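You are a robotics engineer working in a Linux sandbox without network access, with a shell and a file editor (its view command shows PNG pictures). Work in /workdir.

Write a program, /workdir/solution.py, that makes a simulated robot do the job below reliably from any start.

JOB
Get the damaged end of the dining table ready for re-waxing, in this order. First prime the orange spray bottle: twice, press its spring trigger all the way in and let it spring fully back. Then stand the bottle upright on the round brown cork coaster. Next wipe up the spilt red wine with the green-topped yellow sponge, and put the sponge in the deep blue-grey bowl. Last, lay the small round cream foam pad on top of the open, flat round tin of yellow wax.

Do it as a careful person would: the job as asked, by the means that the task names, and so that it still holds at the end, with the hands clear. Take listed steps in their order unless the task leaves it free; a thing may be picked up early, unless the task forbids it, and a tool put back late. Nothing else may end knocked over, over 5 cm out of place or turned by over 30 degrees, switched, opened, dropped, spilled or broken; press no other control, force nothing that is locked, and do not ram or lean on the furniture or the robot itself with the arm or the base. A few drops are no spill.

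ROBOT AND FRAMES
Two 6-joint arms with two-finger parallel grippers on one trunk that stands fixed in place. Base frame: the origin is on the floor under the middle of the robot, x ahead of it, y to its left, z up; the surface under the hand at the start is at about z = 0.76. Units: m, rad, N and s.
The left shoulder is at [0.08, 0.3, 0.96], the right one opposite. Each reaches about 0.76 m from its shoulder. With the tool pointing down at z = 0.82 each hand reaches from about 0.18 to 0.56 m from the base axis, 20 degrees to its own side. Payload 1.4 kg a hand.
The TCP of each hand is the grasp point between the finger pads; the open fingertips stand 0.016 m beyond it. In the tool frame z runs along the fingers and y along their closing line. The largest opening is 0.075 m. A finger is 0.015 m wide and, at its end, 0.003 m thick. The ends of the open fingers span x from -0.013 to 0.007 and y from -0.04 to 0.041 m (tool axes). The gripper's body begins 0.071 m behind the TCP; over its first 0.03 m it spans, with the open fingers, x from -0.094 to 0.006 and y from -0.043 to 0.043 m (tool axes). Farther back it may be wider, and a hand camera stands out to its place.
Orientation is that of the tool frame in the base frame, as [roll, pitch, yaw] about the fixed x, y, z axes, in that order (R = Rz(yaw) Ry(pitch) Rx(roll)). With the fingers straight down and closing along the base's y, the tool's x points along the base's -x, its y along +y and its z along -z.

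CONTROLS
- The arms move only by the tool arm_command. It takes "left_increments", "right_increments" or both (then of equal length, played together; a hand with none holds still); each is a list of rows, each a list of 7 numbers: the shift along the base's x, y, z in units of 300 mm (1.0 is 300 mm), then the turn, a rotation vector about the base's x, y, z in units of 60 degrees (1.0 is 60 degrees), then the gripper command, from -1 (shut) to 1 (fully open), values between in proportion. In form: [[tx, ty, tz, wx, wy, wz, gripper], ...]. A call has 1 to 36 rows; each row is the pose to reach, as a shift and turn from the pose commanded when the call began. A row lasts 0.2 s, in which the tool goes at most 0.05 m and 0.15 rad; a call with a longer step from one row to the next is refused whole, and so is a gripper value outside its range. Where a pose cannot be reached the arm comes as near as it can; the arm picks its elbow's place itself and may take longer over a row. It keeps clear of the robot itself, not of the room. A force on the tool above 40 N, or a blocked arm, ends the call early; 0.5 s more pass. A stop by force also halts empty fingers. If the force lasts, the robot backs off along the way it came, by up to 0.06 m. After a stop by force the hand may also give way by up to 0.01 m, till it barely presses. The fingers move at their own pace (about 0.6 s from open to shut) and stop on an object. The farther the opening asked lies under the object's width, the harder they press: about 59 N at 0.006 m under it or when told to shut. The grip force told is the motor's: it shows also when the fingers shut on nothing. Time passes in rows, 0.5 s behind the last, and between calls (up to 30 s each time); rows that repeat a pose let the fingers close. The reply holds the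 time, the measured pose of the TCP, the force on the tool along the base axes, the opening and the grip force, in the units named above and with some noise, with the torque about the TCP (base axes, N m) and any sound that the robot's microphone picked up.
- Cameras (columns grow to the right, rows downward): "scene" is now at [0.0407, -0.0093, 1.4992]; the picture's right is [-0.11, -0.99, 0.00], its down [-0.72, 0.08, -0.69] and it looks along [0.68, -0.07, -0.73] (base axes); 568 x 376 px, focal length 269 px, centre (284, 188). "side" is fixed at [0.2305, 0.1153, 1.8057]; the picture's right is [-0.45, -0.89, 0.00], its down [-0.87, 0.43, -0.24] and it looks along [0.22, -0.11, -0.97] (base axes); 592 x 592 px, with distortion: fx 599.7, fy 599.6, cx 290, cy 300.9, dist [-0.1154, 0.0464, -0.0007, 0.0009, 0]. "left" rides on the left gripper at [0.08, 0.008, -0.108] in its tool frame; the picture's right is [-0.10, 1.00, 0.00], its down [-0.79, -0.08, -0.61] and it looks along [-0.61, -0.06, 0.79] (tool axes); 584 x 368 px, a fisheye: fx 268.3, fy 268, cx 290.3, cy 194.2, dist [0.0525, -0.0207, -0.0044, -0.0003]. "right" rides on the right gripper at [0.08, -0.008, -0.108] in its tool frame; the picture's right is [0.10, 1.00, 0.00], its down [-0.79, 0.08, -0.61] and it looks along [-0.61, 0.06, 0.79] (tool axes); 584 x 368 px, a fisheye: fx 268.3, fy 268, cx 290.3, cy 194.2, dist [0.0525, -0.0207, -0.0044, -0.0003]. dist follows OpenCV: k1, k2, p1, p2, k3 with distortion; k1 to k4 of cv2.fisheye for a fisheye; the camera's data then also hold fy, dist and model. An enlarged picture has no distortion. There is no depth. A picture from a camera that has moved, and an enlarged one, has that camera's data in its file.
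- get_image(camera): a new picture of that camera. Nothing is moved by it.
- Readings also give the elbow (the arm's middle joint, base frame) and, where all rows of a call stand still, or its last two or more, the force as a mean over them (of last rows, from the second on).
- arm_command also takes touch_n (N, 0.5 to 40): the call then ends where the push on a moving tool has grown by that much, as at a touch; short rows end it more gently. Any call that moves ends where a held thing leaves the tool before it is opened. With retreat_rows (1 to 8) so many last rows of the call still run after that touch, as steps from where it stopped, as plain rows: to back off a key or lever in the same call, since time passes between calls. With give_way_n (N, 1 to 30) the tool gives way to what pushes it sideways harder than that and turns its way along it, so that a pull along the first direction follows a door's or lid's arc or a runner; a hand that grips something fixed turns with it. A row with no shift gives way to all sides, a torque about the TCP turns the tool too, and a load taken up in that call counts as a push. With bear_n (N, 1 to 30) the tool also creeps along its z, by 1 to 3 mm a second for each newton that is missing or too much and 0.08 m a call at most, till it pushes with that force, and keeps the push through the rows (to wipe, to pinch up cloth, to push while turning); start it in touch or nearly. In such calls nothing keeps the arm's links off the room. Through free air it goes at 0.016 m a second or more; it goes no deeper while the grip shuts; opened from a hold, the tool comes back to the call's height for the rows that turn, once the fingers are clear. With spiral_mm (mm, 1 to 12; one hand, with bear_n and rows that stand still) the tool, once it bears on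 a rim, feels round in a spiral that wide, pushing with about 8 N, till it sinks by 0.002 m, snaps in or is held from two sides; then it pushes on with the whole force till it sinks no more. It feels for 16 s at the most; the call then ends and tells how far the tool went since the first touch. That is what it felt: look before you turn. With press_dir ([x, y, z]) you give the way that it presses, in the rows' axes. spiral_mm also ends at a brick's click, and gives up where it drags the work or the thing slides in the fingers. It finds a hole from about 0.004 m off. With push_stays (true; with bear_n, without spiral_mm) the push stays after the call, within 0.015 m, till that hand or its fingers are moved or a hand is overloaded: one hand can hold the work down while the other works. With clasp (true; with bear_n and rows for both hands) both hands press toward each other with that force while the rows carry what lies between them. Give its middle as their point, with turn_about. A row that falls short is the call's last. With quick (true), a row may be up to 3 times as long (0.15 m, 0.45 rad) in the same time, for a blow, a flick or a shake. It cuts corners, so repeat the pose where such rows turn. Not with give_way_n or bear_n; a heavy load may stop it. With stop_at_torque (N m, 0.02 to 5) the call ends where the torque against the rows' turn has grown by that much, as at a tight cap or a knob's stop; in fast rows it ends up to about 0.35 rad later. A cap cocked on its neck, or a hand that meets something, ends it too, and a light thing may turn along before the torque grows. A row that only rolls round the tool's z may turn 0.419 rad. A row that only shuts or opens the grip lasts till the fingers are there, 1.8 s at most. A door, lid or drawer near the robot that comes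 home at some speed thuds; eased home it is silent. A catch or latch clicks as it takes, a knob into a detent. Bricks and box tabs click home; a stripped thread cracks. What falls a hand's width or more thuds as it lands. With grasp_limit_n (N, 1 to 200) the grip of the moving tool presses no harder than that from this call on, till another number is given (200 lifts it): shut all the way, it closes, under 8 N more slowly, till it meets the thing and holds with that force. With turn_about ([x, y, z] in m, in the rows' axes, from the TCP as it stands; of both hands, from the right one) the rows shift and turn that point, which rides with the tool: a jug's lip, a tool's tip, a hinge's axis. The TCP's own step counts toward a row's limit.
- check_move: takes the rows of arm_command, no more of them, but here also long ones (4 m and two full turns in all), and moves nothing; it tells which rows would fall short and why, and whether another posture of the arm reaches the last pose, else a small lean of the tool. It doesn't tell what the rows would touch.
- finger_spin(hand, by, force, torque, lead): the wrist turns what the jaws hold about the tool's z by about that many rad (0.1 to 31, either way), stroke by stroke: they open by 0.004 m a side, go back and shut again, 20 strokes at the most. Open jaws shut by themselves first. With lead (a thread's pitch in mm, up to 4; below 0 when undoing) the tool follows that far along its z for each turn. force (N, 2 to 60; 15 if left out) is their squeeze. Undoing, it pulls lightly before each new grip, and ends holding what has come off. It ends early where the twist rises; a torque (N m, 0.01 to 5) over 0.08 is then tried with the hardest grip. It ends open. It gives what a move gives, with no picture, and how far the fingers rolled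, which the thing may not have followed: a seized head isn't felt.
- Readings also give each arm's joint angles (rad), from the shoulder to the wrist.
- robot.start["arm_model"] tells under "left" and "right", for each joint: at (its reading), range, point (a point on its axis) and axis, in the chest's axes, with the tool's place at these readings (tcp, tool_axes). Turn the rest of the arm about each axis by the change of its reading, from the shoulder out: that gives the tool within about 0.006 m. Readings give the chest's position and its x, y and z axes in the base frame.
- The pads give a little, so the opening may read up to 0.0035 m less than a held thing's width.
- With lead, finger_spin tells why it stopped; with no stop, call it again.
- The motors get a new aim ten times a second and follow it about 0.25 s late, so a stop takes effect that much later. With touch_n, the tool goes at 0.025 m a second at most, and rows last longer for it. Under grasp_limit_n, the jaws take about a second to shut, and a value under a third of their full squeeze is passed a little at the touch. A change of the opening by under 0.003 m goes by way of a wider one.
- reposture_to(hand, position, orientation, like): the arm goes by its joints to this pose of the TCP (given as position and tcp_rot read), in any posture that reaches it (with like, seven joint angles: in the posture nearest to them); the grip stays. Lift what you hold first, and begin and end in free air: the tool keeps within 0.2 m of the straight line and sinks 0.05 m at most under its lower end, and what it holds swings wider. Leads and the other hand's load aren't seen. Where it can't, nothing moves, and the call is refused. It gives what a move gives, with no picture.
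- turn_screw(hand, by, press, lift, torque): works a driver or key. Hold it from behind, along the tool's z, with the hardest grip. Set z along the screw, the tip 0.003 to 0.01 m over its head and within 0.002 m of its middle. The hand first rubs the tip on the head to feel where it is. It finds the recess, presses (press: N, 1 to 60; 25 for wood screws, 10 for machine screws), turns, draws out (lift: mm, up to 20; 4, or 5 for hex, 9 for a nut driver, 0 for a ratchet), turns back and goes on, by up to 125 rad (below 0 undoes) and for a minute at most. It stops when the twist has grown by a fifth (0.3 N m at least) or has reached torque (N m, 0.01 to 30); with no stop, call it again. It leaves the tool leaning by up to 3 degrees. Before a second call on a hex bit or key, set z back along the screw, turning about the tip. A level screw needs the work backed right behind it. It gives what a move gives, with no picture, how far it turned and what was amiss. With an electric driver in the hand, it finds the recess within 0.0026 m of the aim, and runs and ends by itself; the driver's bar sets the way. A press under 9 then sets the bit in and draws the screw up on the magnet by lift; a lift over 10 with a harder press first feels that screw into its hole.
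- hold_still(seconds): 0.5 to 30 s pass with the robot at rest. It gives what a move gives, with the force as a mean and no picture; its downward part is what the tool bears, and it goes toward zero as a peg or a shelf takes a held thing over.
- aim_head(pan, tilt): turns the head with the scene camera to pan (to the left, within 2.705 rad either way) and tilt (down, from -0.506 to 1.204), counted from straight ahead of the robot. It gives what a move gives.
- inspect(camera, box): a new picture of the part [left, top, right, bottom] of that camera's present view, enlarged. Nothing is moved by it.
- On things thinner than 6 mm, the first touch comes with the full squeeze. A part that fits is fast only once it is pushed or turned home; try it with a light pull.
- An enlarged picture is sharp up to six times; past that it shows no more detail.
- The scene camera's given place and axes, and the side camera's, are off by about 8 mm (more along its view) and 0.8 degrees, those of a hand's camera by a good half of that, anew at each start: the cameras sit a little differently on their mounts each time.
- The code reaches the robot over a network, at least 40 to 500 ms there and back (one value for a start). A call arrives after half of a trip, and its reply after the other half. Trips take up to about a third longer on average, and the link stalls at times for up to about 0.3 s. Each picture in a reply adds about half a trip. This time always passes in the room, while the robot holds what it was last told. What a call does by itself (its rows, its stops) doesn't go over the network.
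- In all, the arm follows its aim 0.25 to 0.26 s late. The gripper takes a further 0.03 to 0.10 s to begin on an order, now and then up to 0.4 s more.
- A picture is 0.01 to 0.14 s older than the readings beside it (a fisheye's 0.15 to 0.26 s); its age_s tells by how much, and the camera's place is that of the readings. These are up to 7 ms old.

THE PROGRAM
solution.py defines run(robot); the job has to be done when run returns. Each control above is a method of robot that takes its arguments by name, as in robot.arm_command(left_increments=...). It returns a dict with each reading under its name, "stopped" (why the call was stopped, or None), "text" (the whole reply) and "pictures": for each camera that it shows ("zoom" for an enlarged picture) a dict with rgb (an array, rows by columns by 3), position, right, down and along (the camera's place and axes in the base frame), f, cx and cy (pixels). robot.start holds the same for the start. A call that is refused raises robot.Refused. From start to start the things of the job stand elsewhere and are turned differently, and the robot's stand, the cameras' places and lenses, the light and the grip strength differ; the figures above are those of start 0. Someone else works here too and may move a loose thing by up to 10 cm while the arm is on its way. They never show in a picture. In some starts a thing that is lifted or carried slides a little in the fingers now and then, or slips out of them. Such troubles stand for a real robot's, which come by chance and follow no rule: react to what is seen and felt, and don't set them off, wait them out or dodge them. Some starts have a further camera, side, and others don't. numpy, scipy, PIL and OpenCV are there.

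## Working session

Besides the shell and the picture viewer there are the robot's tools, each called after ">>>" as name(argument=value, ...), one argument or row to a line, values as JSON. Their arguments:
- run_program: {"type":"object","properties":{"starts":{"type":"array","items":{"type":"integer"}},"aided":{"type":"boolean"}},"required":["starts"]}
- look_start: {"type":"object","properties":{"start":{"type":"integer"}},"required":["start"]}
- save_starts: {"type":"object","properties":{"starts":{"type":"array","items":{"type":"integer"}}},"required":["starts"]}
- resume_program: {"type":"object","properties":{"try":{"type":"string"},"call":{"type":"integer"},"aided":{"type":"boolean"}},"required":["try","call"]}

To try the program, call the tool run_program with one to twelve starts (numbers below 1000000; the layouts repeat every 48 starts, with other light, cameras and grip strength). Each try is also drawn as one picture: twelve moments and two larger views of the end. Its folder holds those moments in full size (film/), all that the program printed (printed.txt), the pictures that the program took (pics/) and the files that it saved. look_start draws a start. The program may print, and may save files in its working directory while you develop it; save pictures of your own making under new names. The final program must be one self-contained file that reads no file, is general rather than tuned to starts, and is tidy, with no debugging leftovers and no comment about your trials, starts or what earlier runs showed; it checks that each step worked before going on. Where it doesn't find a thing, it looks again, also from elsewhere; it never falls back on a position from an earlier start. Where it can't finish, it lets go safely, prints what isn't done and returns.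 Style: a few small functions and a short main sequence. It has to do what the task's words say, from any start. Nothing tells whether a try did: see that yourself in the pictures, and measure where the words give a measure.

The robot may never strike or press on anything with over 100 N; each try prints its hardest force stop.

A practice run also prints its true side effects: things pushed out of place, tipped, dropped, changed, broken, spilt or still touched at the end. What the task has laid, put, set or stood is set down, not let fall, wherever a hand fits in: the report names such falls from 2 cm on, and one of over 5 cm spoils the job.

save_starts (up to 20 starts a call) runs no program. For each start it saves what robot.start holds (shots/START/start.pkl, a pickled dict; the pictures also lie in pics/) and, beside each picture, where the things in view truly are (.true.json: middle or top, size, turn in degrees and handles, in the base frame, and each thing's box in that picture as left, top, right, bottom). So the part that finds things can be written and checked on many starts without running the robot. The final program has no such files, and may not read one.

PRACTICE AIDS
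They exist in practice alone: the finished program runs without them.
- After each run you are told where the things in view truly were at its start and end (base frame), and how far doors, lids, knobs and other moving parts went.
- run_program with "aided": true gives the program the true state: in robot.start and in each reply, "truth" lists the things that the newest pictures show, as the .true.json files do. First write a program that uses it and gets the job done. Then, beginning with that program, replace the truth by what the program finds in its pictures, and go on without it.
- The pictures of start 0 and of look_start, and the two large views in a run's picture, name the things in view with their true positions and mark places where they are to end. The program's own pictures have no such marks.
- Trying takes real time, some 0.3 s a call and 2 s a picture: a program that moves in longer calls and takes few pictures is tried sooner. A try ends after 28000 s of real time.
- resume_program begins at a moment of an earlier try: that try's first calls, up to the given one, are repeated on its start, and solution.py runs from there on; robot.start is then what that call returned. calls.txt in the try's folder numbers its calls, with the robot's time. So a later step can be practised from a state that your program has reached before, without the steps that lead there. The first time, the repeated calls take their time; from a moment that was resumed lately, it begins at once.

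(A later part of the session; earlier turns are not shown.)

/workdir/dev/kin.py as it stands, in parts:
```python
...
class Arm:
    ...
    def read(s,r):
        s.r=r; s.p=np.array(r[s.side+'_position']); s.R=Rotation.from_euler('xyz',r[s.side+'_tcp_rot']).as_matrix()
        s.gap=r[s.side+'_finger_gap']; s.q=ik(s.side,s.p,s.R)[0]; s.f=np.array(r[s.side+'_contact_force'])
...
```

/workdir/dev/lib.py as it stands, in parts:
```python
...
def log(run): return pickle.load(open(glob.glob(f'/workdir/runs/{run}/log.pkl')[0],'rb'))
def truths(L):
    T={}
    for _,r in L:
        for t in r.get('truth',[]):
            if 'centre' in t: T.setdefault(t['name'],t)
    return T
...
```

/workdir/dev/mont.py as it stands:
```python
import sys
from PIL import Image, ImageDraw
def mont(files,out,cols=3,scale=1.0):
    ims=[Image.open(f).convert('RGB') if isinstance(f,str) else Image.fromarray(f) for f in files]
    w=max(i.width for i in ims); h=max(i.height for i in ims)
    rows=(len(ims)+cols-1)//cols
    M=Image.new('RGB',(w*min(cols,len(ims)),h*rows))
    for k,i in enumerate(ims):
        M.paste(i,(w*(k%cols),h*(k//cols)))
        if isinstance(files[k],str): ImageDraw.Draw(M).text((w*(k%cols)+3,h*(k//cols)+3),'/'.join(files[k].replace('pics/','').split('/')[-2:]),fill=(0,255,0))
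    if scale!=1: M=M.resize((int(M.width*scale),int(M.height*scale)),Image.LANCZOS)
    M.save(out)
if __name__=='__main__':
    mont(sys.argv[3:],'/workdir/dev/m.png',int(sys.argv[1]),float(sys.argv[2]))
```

View /workdir/dev/m.png

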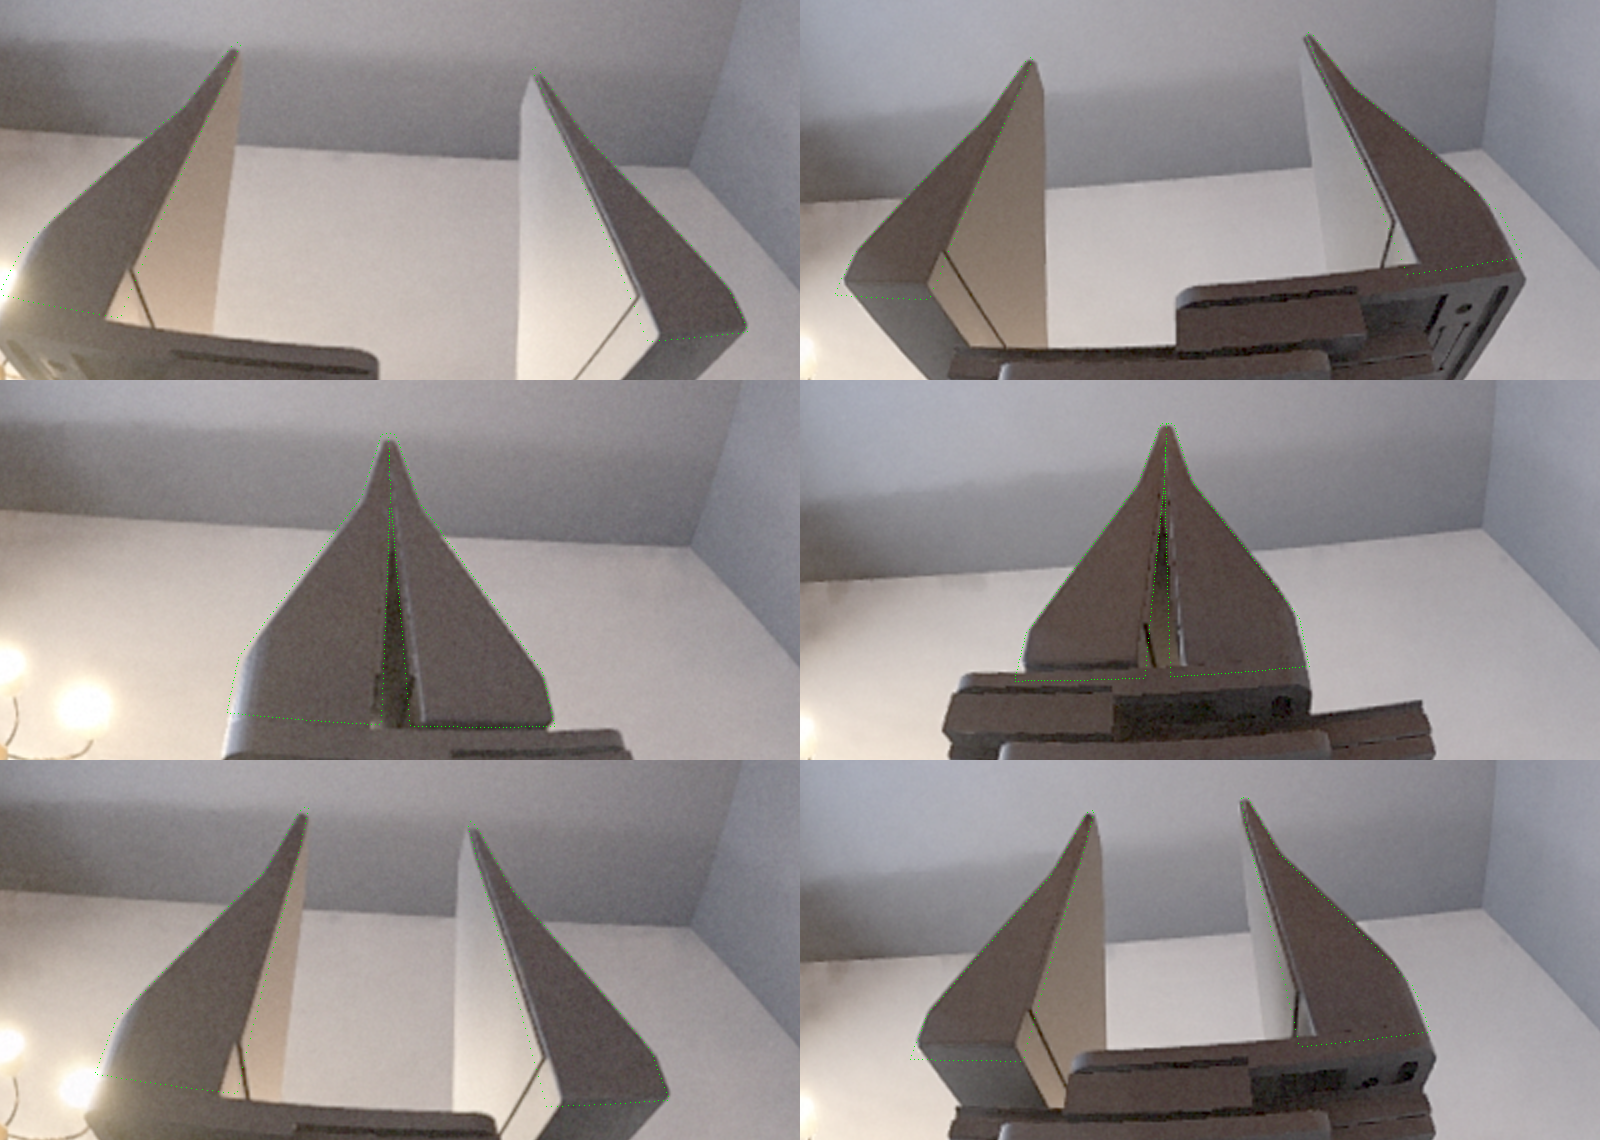

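```bash
cd /workdir; ls; ls dev dev/src runs; cat dev/build.sh; for f in dev/src/*.py; do echo "#### $f"; cat $f; done
```

```text
__pycache__
dev
pics
runs
shots
solution.py
start0
dev:
build.sh
common.py
exp.py
kin.py
lib.py
m.png
m0.png
m1.png
mont.py
spy.py
src
t.py
vis.py

dev/src:
a_geom.py
b0_shapes.py
b_arm.py
c_view.py
d_calib.py
e_fit.py

runs:
004_start0
005_start0
006_start2
006_start34
006_start40
006_start7
007_start0
007_start6
#!/bin/bash
# build.sh [extra file]: development build with the call trace
cd /workdir/dev; cat src/*.py $1 spy.py > ../solution.py; python3 -m py_compile ../solution.py
#### dev/src/a_geom.py
"""Ready the table's end for waxing: prime and park the spray bottle, wipe up the wine, lay the pad on the wax."""
import itertools

import cv2
import numpy as np
from scipy import ndimage
from scipy.optimize import least_squares
from scipy.spatial import cKDTree
from scipy.spatial.transform import Rotation

TABLE = 0.76
OPEN = 0.075


class Trouble(Exception):
    """A step did not work out; it may be tried again."""


# ---------------------------------------------------------------- poses (4 x 4 matrices, or stacks of them)

def pose(place=(0, 0, 0), axes=np.eye(3)):
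    T = np.zeros(np.broadcast_shapes(np.shape(place)[:-1], np.shape(axes)[:-2]) + (4, 4))
    T[..., :3, :3], T[..., :3, 3], T[..., 3, 3] = axes, place, 1
    return T


def shift(x=0.0, y=0.0, z=0.0):
    return pose(np.stack(np.broadcast_arrays(x, y, z), -1))


def turn(axis, angle):
    return pose(axes=Rotation.from_rotvec(np.multiply.outer(angle, np.eye(3)["xyz".index(axis)])).as_matrix())


def nudge(six):
    return pose(six[:3], cv2.Rodrigues(np.array(six[3:], float))[0])


def carry(T, points):
    return np.asarray(points) @ T[:3, :3].T + T[:3, 3]


def between(A, B):
    """Shift and rotation vector, in base axes, that lead from pose A to pose B."""
    spin = Rotation.from_matrix(B[..., :3, :3] @ np.swapaxes(A[..., :3, :3], -1, -2))
    return B[..., :3, 3] - A[..., :3, 3], spin.as_rotvec()


def length(vectors):
    return np.linalg.norm(vectors, axis=-1)


inverse = np.linalg.inv


#### dev/src/b0_shapes.py
# ---------------------------------------------------------------- the things: coloured convex parts, origin at the foot

def rings(*levels):
    """Points on level rings (z, radius) or ovals (z, half length, half width)."""
    a = np.arange(36) * np.pi / 18
    return np.vstack([np.c_[radii[0] * np.cos(a), radii[-1] * np.sin(a), 0 * a + z] for z, *radii in levels]) / 1000


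def slab(half_width, *profile):
    return np.array([(x, y, z) for x, z in profile for y in (-half_width, half_width)]) / 1000


def fingers(gap):
    """The faces that the fingers turn to the hand's camera."""
    faces = ([(0, 16), (1.3, 16), (2, 14.5), (6.2, -12), (0, -14)], [(0, -10), (6.2, -12), (23.5, -54), (23.5, -64), (2, -64)])
    return [("black", np.array([(6.5, side * (500 * gap + y), z) for y, z in face]) / 1000) for face in faces for side in (1, -1)]


CORNERS = np.array([(x, y, 0) for x in (-1, 1) for y in (-1, 1)])
PIVOT = shift(0.035, 0, 0.203)
TRIGGER = [("orange", slab(6, (31, 201), (39, 201), (46, 178), (38.5, 176))),
           ("orange", slab(6, (38.5, 179), (46, 179), (44.5, 158), (39, 158)))]
SHAPES = {
    "bottle": [("orange", rings((0, 38, 23), (4, 41, 26), (78, 41, 26), (92, 36.5, 24), (136, 14, 14))),
               ("orange", rings((130, 13.3), (165, 13.3))), ("orange", rings((162, 16), (180, 16))),
               ("orange", slab(8, (42, 207), (57, 207), (57, 222), (42, 222))),
               ("white", slab(12, (43, 205), (43, 225), (-24, 220), (-32, 215), (-38, 196), (-17, 191), (12, 194))),
               ("white", slab(12, (-38, 197), (-40, 183), (-33, 180), (-15, 193)))] + TRIGGER,
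    "sponge": [("green", np.vstack([rings((25, 7), (31, 7)) + c * (0.038, 0.023, 0) for c in CORNERS]))],
    "tin": [("wax", rings((21, 43)))],
    "coaster": [("cork", rings((6, 49.5)))],
    "pad": [("white", rings((0, 31), (2, 32.5), (22, 32.5), (24, 31)))],
    "bowl": [("grey", rings((0, 36), (25, 58), (55, 73), (85, 79)))],
}
COLOURS = {"orange": ((7, 165, 30), (24, 255, 255)), "green": ((30, 35, 25), (90, 255, 255)),
           "wax": ((16, 45, 140), (36, 215, 255)), "cork": ((10, 45, 110), (32, 185, 255)),
           "white": ((0, 0, 90), (180, 105, 255)), "grey": ((0, 0, 45), (180, 90, 245)),
           "black": ((0, 0, 0), (180, 255, 60))}


#### dev/src/b_arm.py
# ---------------------------------------------------------------- the arm

UPPER_ARM, FOREARM, WRIST, ELBOW_KINK = 0.264, 0.2523, 0.0739, 0.24
TOOL = np.array([0.044, 0, 0.1665])
JOINT_LOW = np.array([-2.3, -1.45, 0.40, -1.51, -1.42, -2.0])
JOINT_HIGH = np.array([2.3, 2.0, 2.9, 1.51, 1.42, 2.0])
FINGER_BALLS = np.array([[0, 0.003, 0.009, 0.007], [-0.007, 0.005, -0.008, 0.013], [-0.012, 0.011, -0.033, 0.019],
                         [-0.012, 0.018, -0.062, 0.021], [-0.045, 0.015, -0.060, 0.022], [-0.078, 0.014, -0.070, 0.019]])
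HAND_BALLS = np.array([[-0.044, 0, -0.100, 0.052], [-0.044, 0, -0.160, 0.040], [0.015, 0, -0.124, 0.016],
                       [0.050, 0, -0.124, 0.016]])
JOINT_BALLS = [np.array([[0, 0, z, r] for z, r in link]) for link in (
    [(0.07, 0.04), (0.135, 0.04), (0.2, 0.04), (0.264, 0.05)],
    [(0.06, 0.055), (0.11, 0.045), (0.16, 0.04), (0.21, 0.04), (0.252, 0.042)])]


def frames(base, q):
    """Frames of upper arm, forearm, wrist and tool for rows of joint angles."""
    q = np.atleast_2d(q)
    upper = pose(base) @ turn("z", q[:, 0]) @ shift(x=0.02) @ turn("y", q[:, 1])
    fore = upper @ shift(z=UPPER_ARM) @ turn("y", q[:, 2] - ELBOW_KINK)
    wrist = fore @ shift(z=FOREARM) @ turn("y", q[:, 3] + ELBOW_KINK) @ shift(z=WRIST)
    return upper, fore, wrist, wrist @ turn("x", q[:, 4]) @ turn("z", q[:, 5]) @ pose(TOOL)


def joints(base, tools):
    tools = np.reshape(tools, (-1, 4, 4))
    x, y, z = (tools[:, :3, 3] - tools[:, :3, :3] @ TOOL - base).T
    yaw = np.arctan2(y, x)
    R = turn("z", -yaw) @ tools
    pitch = np.arctan2(R[:, 0, 2], R[:, 2, 2]) % (2 * np.pi)
    out, up = np.hypot(x, y) - 0.02 - WRIST * np.sin(pitch), z - WRIST * np.cos(pitch)
    bend = np.arccos(np.clip((out ** 2 + up ** 2 - UPPER_ARM ** 2 - FOREARM ** 2) / (2 * UPPER_ARM * FOREARM), -1, 1))
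    lean = np.arctan2(out, up) - np.arctan2(FOREARM * np.sin(bend), UPPER_ARM + FOREARM * np.cos(bend))
    return np.stack([yaw, lean, bend + ELBOW_KINK, pitch - lean - bend - ELBOW_KINK,
                     -np.arcsin(np.clip(R[:, 1, 2], -1, 1)), np.arctan2(R[:, 1, 0], R[:, 1, 1])], 1)


def joint_room(q):
    return np.minimum(q - JOINT_LOW, JOINT_HIGH - q).min(-1)


def place_balls(poses, balls):
    centres = np.einsum("nij,kj->nki", poses[:, :3, :3], balls[:, :3]) + poses[:, None, :3, 3]
    return np.concatenate([centres, np.broadcast_to(balls[:, 3:], centres.shape[:2] + (1,))], -1)


def straight(start, goal, step):
    """Poses along a straight line, without the first."""
    move, spin = between(start, goal)
    count = int(max(length(move) / step, length(spin) / min(0.14, 6 * step))) + 1
    part = np.arange(1, count + 1)[:, None] / count
    return pose(start[:3, 3] + part * move, Rotation.from_rotvec(part * spin).as_matrix() @ start[:3, :3])


class Arm:
    def __init__(self, robot, side):
        self.robot, self.side = robot, side
        self.base = np.array([0.06, 0.3 if side == "left" else -0.3, 0.96])
        self.note(robot.start)
        self.aim, self.opening = self.tool, self.gap
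        self.camera = inverse(self.tool) @ View(robot.start["pictures"][side]).pose
        self.mount = np.eye(4)
        self.load = None

    def note(self, reply):
        read = lambda key: reply[f"{self.side}_{key}"]
        self.tool = pose(read("position"), Rotation.from_euler("xyz", read("tcp_rot")).as_matrix())
        self.q = joints(self.base, self.tool)[0]
        self.gap, self.squeeze, self.force = read("finger_gap"), read("grasp_force"), np.array(read("contact_force"))

    def balls(self, q, opening=None):
        """Balls (x, y, z, radius) that cover the arm, for each row of joint angles."""
        upper, fore, wrist, tool = frames(self.base, q)
        finger = FINGER_BALLS + [0, (opening or self.gap) / 2, 0, 0]
        camera = np.r_[carry(self.camera, [0, 0, -0.018]), 0.021]
        hand = np.vstack([finger, finger * [1, -1, 1, 1], HAND_BALLS, camera])
        parts = zip((tool, wrist, upper, fore), (hand, np.array([[-0.035, 0, 0, 0.04]]), *JOINT_BALLS))
        return np.concatenate([place_balls(*part) for part in parts], 1)

    def play(self, poses, **options):
        """Go through the poses; returns why the arm stopped early, or None."""
        for first in range(0, len(poses), 36):
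            part = np.array(poses[first:first + 36])
            move, spin = between(self.aim, part)
            grip = np.full((len(part), 1), np.clip(2 * self.opening / OPEN - 1, -1, 1))
            rows = np.hstack([move / 0.3, spin / (np.pi / 3), grip]).tolist()
            reply = self.robot.arm_command(**{f"{self.side}_increments": rows}, **options)
            self.note(reply)
            self.aim = self.tool if reply["stopped"] else part[-1]
            if reply["stopped"]:
                return reply["stopped"]
        return None

    def line(self, goal, step=0.02, **options):
        return self.play(straight(self.aim, goal, step), **options)

    def settle(self, goal, within=0.0015, step=0.015):
        """The soft joints stop short, so the aim is corrected until the readings meet the goal."""
        for gain in (1, 0.8, 0.8, 0.7, 0.6, 0.6):
            move, spin = between(self.tool, goal)
            if length(move) < within and length(spin) < 0.03:
                break
            spin = spin if gain == 1 else spin * (length(spin) > 0.03)
            aim = pose(self.aim[:3, 3] + gain * move, Rotation.from_rotvec(spin).as_matrix() @ self.aim[:3, :3])
            if self.line(aim, step):
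                raise Trouble(f"the {self.side} arm was stopped")

    def jaws(self, opening, **options):
        self.opening = opening
        self.play([self.aim] * 2, **options)


#### dev/src/c_view.py
# ---------------------------------------------------------------- pictures

class View:
    """A picture and its camera; mount is the measured correction of the camera's given pose."""

    def __init__(self, picture, mount=np.eye(4)):
        self.rgb = picture["rgb"]
        self.given = pose(picture["position"], np.stack([picture[k] for k in ("right", "down", "along")], 1))
        self.pose = self.given @ mount
        self.focal = np.array([picture["f"], picture.get("fy", picture["f"])])
        self.centre = np.array([picture["cx"], picture["cy"]]) - 0.5
        self.fisheye = np.r_[picture["dist"][::-1], 1] if picture.get("model") == "fisheye" else None
        self.smooth = cv2.GaussianBlur(self.rgb, (0, 0), 0.8)
        self.lab = cv2.cvtColor(np.float32(self.smooth / 255), cv2.COLOR_RGB2Lab)
        self.open = np.pad(np.ones(np.subtract(self.rgb.shape[:2], 8), np.float32), 4)

    def pixels(self, points):
        local = (np.asarray(points) - self.pose[:3, 3]) @ self.pose[:3, :3]
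        if self.fisheye is None:
            return self.centre + self.focal * local[..., :2] / np.maximum(local[..., 2:], 0.01)
        off = length(local[..., :2])[..., None] + 1e-9
        angle = np.minimum(np.arctan2(off, local[..., 2:]), 1.5)
        return self.centre + self.focal * local[..., :2] / off * angle * np.polyval(self.fisheye, angle ** 2)

    def rays(self, pixels):
        """Directions, in the camera's axes, of pixels of an undistorted picture."""
        flat = (np.asarray(pixels) - self.centre) / self.focal
        return np.concatenate([flat, np.ones_like(flat[..., :1])], -1)

    def colours(self, points):
        return sample(self.rgb, self.pixels(points))

    def mask(self, colour):
        return np.float32(cv2.inRange(cv2.cvtColor(self.smooth, cv2.COLOR_RGB2HSV), *COLOURS[colour]) / 255)

    def hide(self, points, margin=2):
        """Mark what lies behind a convex body as unseen."""
        hull = cv2.convexHull(np.int32(np.clip(self.pixels(points), -2e4, 2e4)))
        cv2.fillConvexPoly(self.open, hull, 0)
        cv2.polylines(self.open, [hull], True, 0, 2 * margin)


def sample(image, pixels):
    return cv2.remap(image, pixels.astype(np.float32), None, cv2.INTER_LINEAR)


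def on_level(camera, rays, z=TABLE):
    rays = rays @ camera[:3, :3].T
    return camera[:3, 3] + rays * (z - camera[2, 3]) / rays[..., 2:]


def level_grid(middle, half, step, z=TABLE):
    """Points of a level square, laid out as a picture from above with the robot at its lower edge."""
    steps = np.arange(half, -half, -step)
    return np.stack(np.broadcast_arrays(middle[0] + steps[:, None], middle[1] + steps, z), -1)


#### dev/src/d_calib.py
def calibrate_head(views, middle):
    grid = level_grid(middle, 0.5, 0.002)
    sift = cv2.SIFT_create(contrastThreshold=0.004, edgeThreshold=12)
    marks = []
    for view in views:
        grey = cv2.cvtColor(view.colours(grid), cv2.COLOR_RGB2GRAY)
        keys, looks = sift.detectAndCompute(np.uint8(16 * np.sqrt(grey)), cv2.erode(np.uint8(grey > 0), np.ones((21, 21))))
        spots = grid[0, 0] - 0.002 * np.array([(k.pt[1], k.pt[0], 0) for k in keys])
        marks.append((view, spots, looks))
    pairs = []
    for (a, spots_a, looks_a), (b, spots_b, looks_b) in itertools.combinations(marks, 2):
        i, j = np.array([(m.queryIdx, m.trainIdx) for m in cv2.BFMatcher(crossCheck=True).match(looks_a, looks_b)]).T
        near = length(spots_a[i] - spots_b[j]) < 0.07
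        pairs.append((a.given, a.rays(a.pixels(spots_a[i[near]])), b.given, b.rays(b.pixels(spots_b[j[near]]))))
    def misfit(six):
        out = [six / [0.008, 0.008, 0.012, 0.014, 0.014, 0.014] * 0.001]
        for A, rays_a, B, rays_b in pairs:
            gap = on_level(A @ nudge(six), rays_a) - on_level(B @ nudge(six), rays_b)
            base = A[:2, 3] - B[:2, 3]
            out.append((gap[:, :2] @ [[base[0], -base[1]], [base[1], base[0]]]).ravel() / length(base))
        return np.concatenate(out)
    six = np.zeros(6)
    for scale in (0.01, 0.002, 0.0006):
        six = least_squares(misfit, six, loss="cauchy", f_scale=scale).x
    return nudge(six)
#### dev/src/e_fit.py
# ---------------------------------------------------------------- fitting a shape's outline to a picture

def outline(view, parts, place, count=260):
    """Points on the shape's silhouette (in its own frame), their outward normals in the picture, and their colours."""
    eye = carry(inverse(place), view.pose[:3, 3])
    sight = np.vstack([points for _, points in parts]).mean(0) - eye
    axes = Rotation.align_vectors([sight], [[0, 0, 1]])[0].as_matrix()
    flatten = lambda points: np.float32(1000 * (points - eye) @ axes[:, :2] / ((points - eye) @ axes[:, 2:]))
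    loops = [points[cv2.convexHull(flatten(points), returnPoints=False)[:, 0]] for _, points in parts]
    hulls = [flatten(loop) for loop in loops]
    spacing = cv2.arcLength(cv2.convexHull(np.vstack(hulls)), True) / count
    found = []
    for (colour, _), loop, hull in zip(parts, loops, hulls):
        loop = np.vstack([loop, loop[:1]])
        way = np.r_[0, np.cumsum(length(np.diff(flatten(loop), axis=0)))]
        marks = np.arange(spacing / 2, way[-1] - spacing / 4, spacing)
        here, ahead = (np.stack([np.interp(m, way, c) for c in loop.T], 1) for m in (marks, marks + spacing / 4))
        found += [(p, a, colour) for p, a, spot in zip(here, ahead, flatten(here).tolist())
                  if all(cv2.pointPolygonTest(other, spot, False) < 0 for other in hulls if other is not hull)]
    points, ahead, colours = map(np.array, zip(*found))
    along = view.pixels(carry(place, ahead)) - view.pixels(carry(place, points))
    return points, along[:, ::-1] * (1, -1) / (length(along)[:, None] + 1e-9), colours


def edginess(view, spots, normals, colours, width):
    """How much each spot (outline point by trial) looks like the border of something of that colour."""
    normals = normals[:, None]
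    step = length(sample(view.lab, spots - width * normals) - sample(view.lab, spots + width * normals))
    inside, outside = np.zeros((2,) + step.shape)
    for colour in set(colours):
        own, mask = colours == colour, view.mask(colour)
        inside[own], outside[own] = (sample(mask, (spots + side * (width + 1.5) * normals)[own]) for side in (-1, 1))
    return np.sqrt(step) * (0.25 + inside) * (1.6 - outside) / 2 * sample(view.open, spots)


def slide(view, parts, place, reach):
    """Best shift of the outline over the picture, within reach (m); returns its score and the shift in pixels."""
    points, normals, colours = outline(view, parts, place, 130)
    spots = view.pixels(carry(place, points))
    reach = reach * view.focal[0] / length(carry(place, points).mean(0) - view.pose[:3, 3])
    steps = np.arange(-reach, reach, max(1, reach / 20))
    shifts = np.array(list(itertools.product(steps, steps)))
    trials = spots[:, None] + shifts
    score = np.minimum(edginess(view, trials, normals, colours, max(1.5, np.ptp(spots, axis=0).max() / 45)), 5).sum(0)
    score *= (1 - 0.15 * (length(shifts) / reach) ** 2) / (sample(view.open, trials).sum(0) + 0.15 * len(spots))
    return score.max(), points, spots + shifts[score.argmax()]


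def fit(view, parts, guess, spread, reach, turns=(0,)):
    """Pose of the shape, near the guess by spread (xyz, then angles), the share of its outline that matches, and that is seen."""
    tried = [(*slide(view, parts, guess @ turn("z", a), reach), guess @ turn("z", a)) for a in turns]
    _, points, spots, guess = max(tried, key=lambda trial: trial[0])
    middle = pose(carry(guess, points).mean(0))
    placed = lambda x: middle @ nudge(x * spread) @ inverse(middle) @ guess
    seen_at = lambda x: view.pixels(carry(placed(x), points))
    x = least_squares(lambda x: np.r_[(seen_at(x) - spots).ravel() / 20, x], np.zeros(6)).x
    grain = max(1, np.ptp(spots, axis=0).max() / 130)
    for span in np.array([8, 6, 4, 3, 3]) * grain:
        points, normals, colours = outline(view, parts, placed(x))
        offsets = np.linspace(-span, span, 31)
        trials = seen_at(x)[:, None] + offsets[:, None] * normals[:, None]
        edges = edginess(view, trials, normals, colours, 1.0) * (1 - 0.25 * (offsets / span) ** 2)
        spots = trials[np.arange(len(points)), edges.argmax(1)]
        seen = sample(view.open, trials).min(1) > 0.5
        weights = np.clip(edges.max(1) / 3, 0, 1) * seen
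        gaps = lambda x: ((seen_at(x) - spots) * normals).sum(1) / grain
        weights = weights / np.hypot(1, 3 * gaps(x) * grain / span)
        x = least_squares(lambda x: np.r_[gaps(x) * weights / 3, x], x).x
    matched = seen & (abs(gaps(x)) < 1.5) & (edges.max(1) > 1.3)
    return placed(x), matched.sum() / (seen.sum() + 5), seen.mean()
```

```bash
cd /workdir/dev; cat spy.py; echo ------; cat lib.py; echo ------; cat common.py; echo -----; cat exp.py
```

```text
import pickle as _pickle, sys as _sys, traceback as _tb, time as _time
_LOG=[]; _F=open('trace.txt','w')
np.set_printoptions(precision=4,suppress=True,linewidth=200)
def dbg(*a):
    print('   #',*a,file=_F,flush=True)
def keep(tag,x):
    _LOG.append((tag,x))
class _Spy:
    def __init__(s,robot):
        s._r=robot; s.start=robot.start; s.Refused=robot.Refused; s.n=0; s.last=robot.start
        _LOG.append(('start',robot.start))
    def __getattr__(s,name):
        f=getattr(s._r,name)
        def g(**kw):
            st=[fr.name for fr in _tb.extract_stack()[:-1] if 'solution' in fr.filename and fr.name not in('run','_run','<module>','<lambda>','<listcomp>','play')]
            r=f(**kw); s.n+=1
            if 'time_s' in r: s.last=r
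            r2=dict(r); r2['n']=s.n; r2['stack']=st; r2['kw']=kw; r2['state']={k:v for k,v in s.last.items() if k.startswith(('left_','right_'))}
            _LOG.append((name,r2))
            line='%d %s %s'%(s.n,r.get('time_s',''),'>'.join(st[-4:]))
            if name=='arm_command':
                for side in ('left','right'):
                    if side+'_increments' in kw:
                        rows=kw[side+'_increments']
                        line+=' %s n%d d%s p%s F%s gap %.4f/%.0f'%(side[0].upper(),len(rows),np.round(np.array(rows[-1][:3])*300,1),np.array(r[side+'_position']),np.array(r[side+'_contact_force']),r[side+'_finger_gap'],r[side+'_grasp_force'])
                line+=' '+' '.join('%s=%s'%x for x in kw.items() if 'increments' not in x[0])
            else: line+=' %s %s'%(name,' '.join('%s=%s'%(k,np.round(v,2) if not isinstance(v,str) else v) for k,v in kw.items()))
            if name not in('inspect','get_image'):
                extra=[l for l in r['text'].split('\n') if not l.startswith(('time_s','left_','right_','chest','head pan','left joints','right joints'))]
                if extra or r['stopped']: line+=' !! %s %s'%(r['stopped'] or '',extra or '')
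            print(line,file=_F,flush=True)
            return r
        return g
_run=run
def run(robot):
    try: _run(_Spy(robot))
    finally:
        dbg('cpu',_time.process_time())
        _pickle.dump(_LOG,open('log.pkl','wb'))
------
import glob, pickle, sys
for f in sorted(glob.glob('/workdir/dev/src/*.py')): exec(compile(open(f).read(),f,'exec'))
from mont import mont
np.set_printoptions(precision=3,suppress=True,linewidth=180)
def log(run): return pickle.load(open(glob.glob(f'/workdir/runs/{run}/log.pkl')[0],'rb'))
def truths(L):
    T={}
    for _,r in L:
        for t in r.get('truth',[]):
            if 'centre' in t: T.setdefault(t['name'],t)
    return T
def draw(view,parts,T,im=None,col=(0,255,0),k=1):
    im=cv2.resize(view.rgb,None,fx=k,fy=k,interpolation=cv2.INTER_CUBIC) if im is None else im
    p,n,c=outline(view,parts,T); s=(view.pixels(carry(T,p))+0.5)*k-0.5
    for a in np.round(s).astype(int):
        if 0<=a[1]<im.shape[0] and 0<=a[0]<im.shape[1]: im[a[1],a[0]]=col
    return im
def tool_of(st,side): return pose(st[side+'_position'],Rotation.from_euler('xyz',st[side+'_tcp_rot']).as_matrix())
def show(A,B):
    m,s=between(A,B); return '%s mm %s deg'%(np.round(m*1000,1),np.round(np.degrees(s),1))
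------
import pickle, json, glob, numpy as np
def load(s):
    return pickle.load(open(f'/workdir/shots/{s}/start.pkl','rb'))
def truth(s):
    T={}
    for f in glob.glob(f'/workdir/shots/{s}/pics/*.true.json'):
        for t in json.load(open(f))['things']:
            T.setdefault(t['name'],{}).update({k:v for k,v in t.items() if k!='box'})
    return T
-----
def tr(r,name):
    return [t for t in r['truth'] if t['name']==name and 'centre' in t][0]
def joint(a,q):
    T=frames(a.base,np.linspace(joints(a.base,a.aim)[0],q,50))[3]
    m,s=between(T[:-1],T[1:]); n=int(49*max(length(m).max()/0.045,length(s).max()/0.14))+1
    a.play(frames(a.base,np.linspace(joints(a.base,a.aim)[0],q,n+1)[1:])[3])
def snap(robot,a,tag):
    r=robot.get_image(camera=a.side); out=[]
    for t in r['truth']:
        if t['name']=='small spray bottle': out+=[t['centre'],t['yaw'],t['tilt'],t.get('foot_top_z')]
        if t['name']=='small spray bottle trigger': out+=['trig',t['now']]
    dbg(tag,*out,np.round(np.degrees(between(a.aim,a.tool)[1]),1))
    return r
def bottle(r):
    b=tr(r,'small spray bottle')
    return shift(*b['centre'][:2],TABLE)@turn('z',np.radians(b['yaw']+180))@shift(x=-0.0085)
REST=np.array([0,-0.8,1.95,0.5,0,0])
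def run(robot):
    a=Arm(robot,'left')
    joint(a,a.q+[0,-0.55,-0.15,0,0,0]); joint(a,REST)
    B=bottle(robot.get_image(camera='scene'))
    C=[B@shift(0.015,0,z)@turn('z',sg*np.pi/2)@turn('y',np.pi-np.radians(t))@turn('z',np.pi*fl)@shift(z=-0.005) for z,t,fl in ((0.153,90,0),(0.15,80,0),(0.165,70,1),(0.165,60,1)) for sg in (1,-1)]
    G=[g for g in C if joint_room(joints(a.base,[g,g@shift(z=-0.045)])).min()>0][0]
    q=joints(a.base,G@shift(z=-0.05))[0]
    joint(a,q+[0,-0.5,0,0,0,0]); joint(a,q)
    a.settle(G@shift(z=-0.05)); snap(robot,a,'pre')
    a.settle(G@shift(z=-0.025)); snap(robot,a,'near')
    a.settle(G); snap(robot,a,'in')
    for f in (10,20,35,200):
        a.jaws(0,grasp_limit_n=f); snap(robot,a,f'shut {f}')
    a.jaws(OPEN); snap(robot,a,'open')
    a.jaws(0); snap(robot,a,'shut')
    a.jaws(OPEN); B=bottle(snap(robot,a,'open'))
    a.line(a.aim@shift(z=-0.05))
    joint(a,a.q+[0,-0.5,0,0,0,0])
    co=[t for t in robot.start['truth'] if t['name']=='coaster' and 'top' in t][0]['top']
    C=[shift(0,0,0.209)@turn('z',h)@turn('y',np.pi-np.radians(50)) for h in (0,np.pi)]
    g=max(C,key=lambda g:joint_room(joints(a.base,B@g))[0]); G=B@g
    q=joints(a.base,G@shift(z=-0.07))[0]; dbg(q,joint_room(q))
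    joint(a,q+[0,-0.3,0,0,0,0]); joint(a,q)
    snap(robot,a,'pre')
    a.settle(G); snap(robot,a,'in')
    a.jaws(0); snap(robot,a,'held')
    a.settle(shift(z=0.03)@G); snap(robot,a,'lifted')
    P=shift(*co)@turn('z',np.arctan2(co[1]-0.3,co[0]-0.06)+(np.pi if g is C[1] else 0))@g
    a.settle(shift(z=0.02)@P); snap(robot,a,'over')
    for k in range(4):
        a.line(shift(z=-0.008)@a.aim); snap(robot,a,'down')
    a.jaws(OPEN); snap(robot,a,'released')
    a.line(a.aim@shift(z=-0.07)); snap(robot,a,'away')
```

View /workdir/start0/pics/000_scene.png

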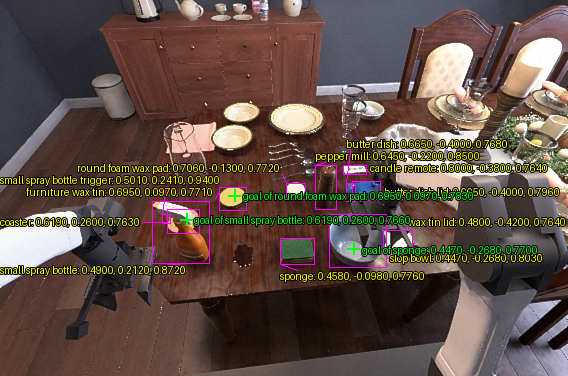

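```bash
cd /workdir/dev; cat mont.py; ls -1 src/*.py; cat > t.py <<'E'
exec(open('lib.py').read())
for run in ['004_start0','005_start0','006_start2','007_start0','007_start6']:
    try: L=log(run)
    except Exception as e: print(run,e); continue
    out=[]
    for i,(tag,r) in enumerate(L):
        if isinstance(r,dict) and r.get('pictures'): out.append((i,tag,list(r['pictures']),int(list(r['pictures'].values())[0]['f'])))
    print(run,out)
T=truths(log('006_start2'))
for k,v in T.items(): print(k,{a:b for a,b in v.items() if a not in('name','box')})
E
python3 t.py
```

```text
import sys
from PIL import Image, ImageDraw
def mont(files,out,cols=3,scale=1.0):
    ims=[Image.open(f).convert('RGB') if isinstance(f,str) else Image.fromarray(f) for f in files]
    w=max(i.width for i in ims); h=max(i.height for i in ims)
    rows=(len(ims)+cols-1)//cols
    M=Image.new('RGB',(w*min(cols,len(ims)),h*rows))
    for k,i in enumerate(ims):
        M.paste(i,(w*(k%cols),h*(k//cols)))
        if isinstance(files[k],str): ImageDraw.Draw(M).text((w*(k%cols)+3,h*(k//cols)+3),'/'.join(files[k].replace('pics/','').split('/')[-2:]),fill=(0,255,0))
    if scale!=1: M=M.resize((int(M.width*scale),int(M.height*scale)),Image.LANCZOS)
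    M.save(out)
if __name__=='__main__':
    mont(sys.argv[3:],'/workdir/dev/m.png',int(sys.argv[1]),float(sys.argv[2]))
src/a_geom.py
src/b0_shapes.py
src/b_arm.py
src/c_view.py
src/d_calib.py
src/e_fit.py
004_start0 list index out of range
005_start0 [(0, 'park', ['scene'], 269), (2, 'hand', ['zoom'], 675), (4, 'hand', ['zoom'], 675), (6, 'bottle', ['left'], 268), (7, 'bottlez', ['zoom'], 717), (8, 'scene', ['zoom'], 810)]
006_start2 [(0, 'start', ['scene', 'right', 'left', 'side'], 290), (2, 'liftleft', ['left'], 268), (4, 'openleft', ['left'], 268), (6, 'shutleft', ['left'], 268), (8, 'halfleft', ['left'], 268), (10, 'liftright', ['right'], 268), (12, 'openright', ['right'], 268), (14, 'shutright', ['right'], 268), (16, 'halfright', ['right'], 268), (18, 'wide', ['scene'], 290), (19, 'zoom', ['zoom'], 478), (21, 'wide', ['scene'], 290), (22, 'zoom', ['zoom'], 478), (24, 'wide', ['scene'], 290), (25, 'zoom', ['zoom'], 478), (27, 'wide', ['scene'], 290), (28, 'zoom', ['zoom'], 480)]
007_start0 [(0, 'start', ['scene', 'right', 'left', 'side'], 269), (3, 'get_image', ['scene'], 269), (7, 'get_image', ['left'], 268), (10, 'get_image', ['left'], 268), (13, 'get_image', ['left'], 268), (15, 'get_image', ['left'], 268), (17, 'get_image', ['left'], 268), (19, 'get_image', ['left'], 268), (21, 'get_image', ['left'], 268), (23, 'get_image', ['left'], 268), (25, 'get_image', ['left'], 268), (27, 'get_image', ['left'], 268), (32, 'get_image', ['left'], 268), (35, 'get_image', ['left'], 268), (37, 'get_image', ['left'], 268), (44, 'get_image', ['left'], 268), (51, 'get_image', ['left'], 268), (53, 'get_image', ['left'], 268), (55, 'get_image', ['left'], 268), (57, 'get_image', ['left'], 268), (59, 'get_image', ['left'], 268), (61, 'get_image', ['left'], 268), (63, 'get_image', ['left'],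 268)]
007_start6 [(0, 'start', ['scene', 'right', 'left', 'side'], 229), (3, 'get_image', ['scene'], 229), (6, 'get_image', ['left'], 268), (9, 'get_image', ['left'], 268), (15, 'get_image', ['left'], 268), (17, 'get_image', ['left'], 268), (19, 'get_image', ['left'], 268), (21, 'get_image', ['left'], 268), (23, 'get_image', ['left'], 268), (25, 'get_image', ['left'], 268), (27, 'get_image', ['left'], 268), (29, 'get_image', ['left'], 268), (34, 'get_image', ['left'], 268), (37, 'get_image', ['left'], 268), (39, 'get_image', ['left'], 268), (46, 'get_image', ['left'], 268), (52, 'get_image', ['left'], 268), (54, 'get_image', ['left'], 268), (56, 'get_image', ['left'], 268), (58, 'get_image', ['left'], 268), (60, 'get_image', ['left'], 268), (62, 'get_image', ['left'], 268), (64, 'get_image', ['left'], 268)]
small spray bottle trigger {'centre': [0.411, 0.255, 0.94], 'handles': [[0.413, 0.261, 0.935]], 'moves': 'turns', 'axis': [-0.93, 0.36, 0.0], 'pivot': [0.409, 0.251, 0.963], 'now': -0.0, 'shut_open': [0.0, 20.0]}
small spray bottle {'centre': [0.4, 0.226, 0.872], 'size': [0.099, 0.052, 0.225], 'yaw': -111.0, 'tilt': 0, 'foot_top_z': [0.76, 0.985]}
sponge {'centre': [0.434, -0.006, 0.776], 'corners': [[0.412, -0.055, 0.763], [0.471, -0.046, 0.763], [0.457, 0.043, 0.777], [0.397, 0.034, 0.763]], 'top_z': 0.792}
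slop bowl {'centre': [0.416, -0.178, 0.803], 'size': [0.16, 0.156, 0.086], 'yaw': 82.0, 'tilt': 0, 'foot_top_z': [0.76, 0.846]}
round foam wax pad {'centre': [0.616, -0.054, 0.772], 'corners': [[0.629, -0.084, 0.777], [0.646, -0.041, 0.777], [0.603, -0.024, 0.777], [0.586, -0.067, 0.777]], 'top_z': 0.784}
furniture wax tin {'centre': [0.564, 0.146, 0.771], 'size': [0.09, 0.09, 0.022], 'yaw': 61.0, 'tilt': 0, 'foot_top_z': [0.76, 0.781]}
wax tin lid {'centre': [0.43, -0.37, 0.764], 'size': [0.098, 0.098, 0.008], 'yaw': 180.0, 'tilt': 0, 'foot_top_z': [0.76, 0.768]}
coaster {'centre': [0.61, 0.32, 0.763], 'size': [0.1, 0.1, 0.006], 'yaw': 20.0, 'tilt': 0, 'foot_top_z': [0.76, 0.766]}
pepper mill {'centre': [0.595, -0.17, 0.85], 'size': [0.056, 0.056, 0.18], 'yaw': -180.0, 'tilt': 0, 'foot_top_z': [0.76, 0.94]}
butter dish lid {'centre': [0.615, -0.35, 0.796], 'size': [0.13, 0.071, 0.06], 'yaw': -90.0, 'tilt': 0, 'foot_top_z': [0.766, 0.826], 'handles': [[0.615, -0.35, 0.821]]}
butter dish {'centre': [0.615, -0.35, 0.768], 'size': [0.17, 0.105, 0.016], 'yaw': -90.0, 'tilt': 0, 'foot_top_z': [0.76, 0.776]}
salt shaker {'centre': [0.655, -0.19, 0.804], 'size': [0.042, 0.042, 0.088], 'yaw': -180.0, 'tilt': 0, 'foot_top_z': [0.76, 0.848]}
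water jug {'centre': [0.81, 0.31, 0.865], 'size': [0.175, 0.119, 0.21], 'yaw': 20.0, 'tilt': 0, 'foot_top_z': [0.76, 0.97], 'handles': [[0.886, 0.338, 0.894]]}
candle remote {'centre': [0.75, -0.33, 0.764], 'size': [0.04, 0.086, 0.009], 'yaw': -180.0, 'tilt': 0, 'foot_top_z': [0.76, 0.769]}
soup spoon {'centre': [0.74, -0.09, 0.769], 'size': [0.177, 0.045, 0.018], 'yaw': -88.0, 'tilt': 0, 'foot_top_z': [0.76, 0.778], 'handles': [[0.739, -0.065, 0.769]]}
```

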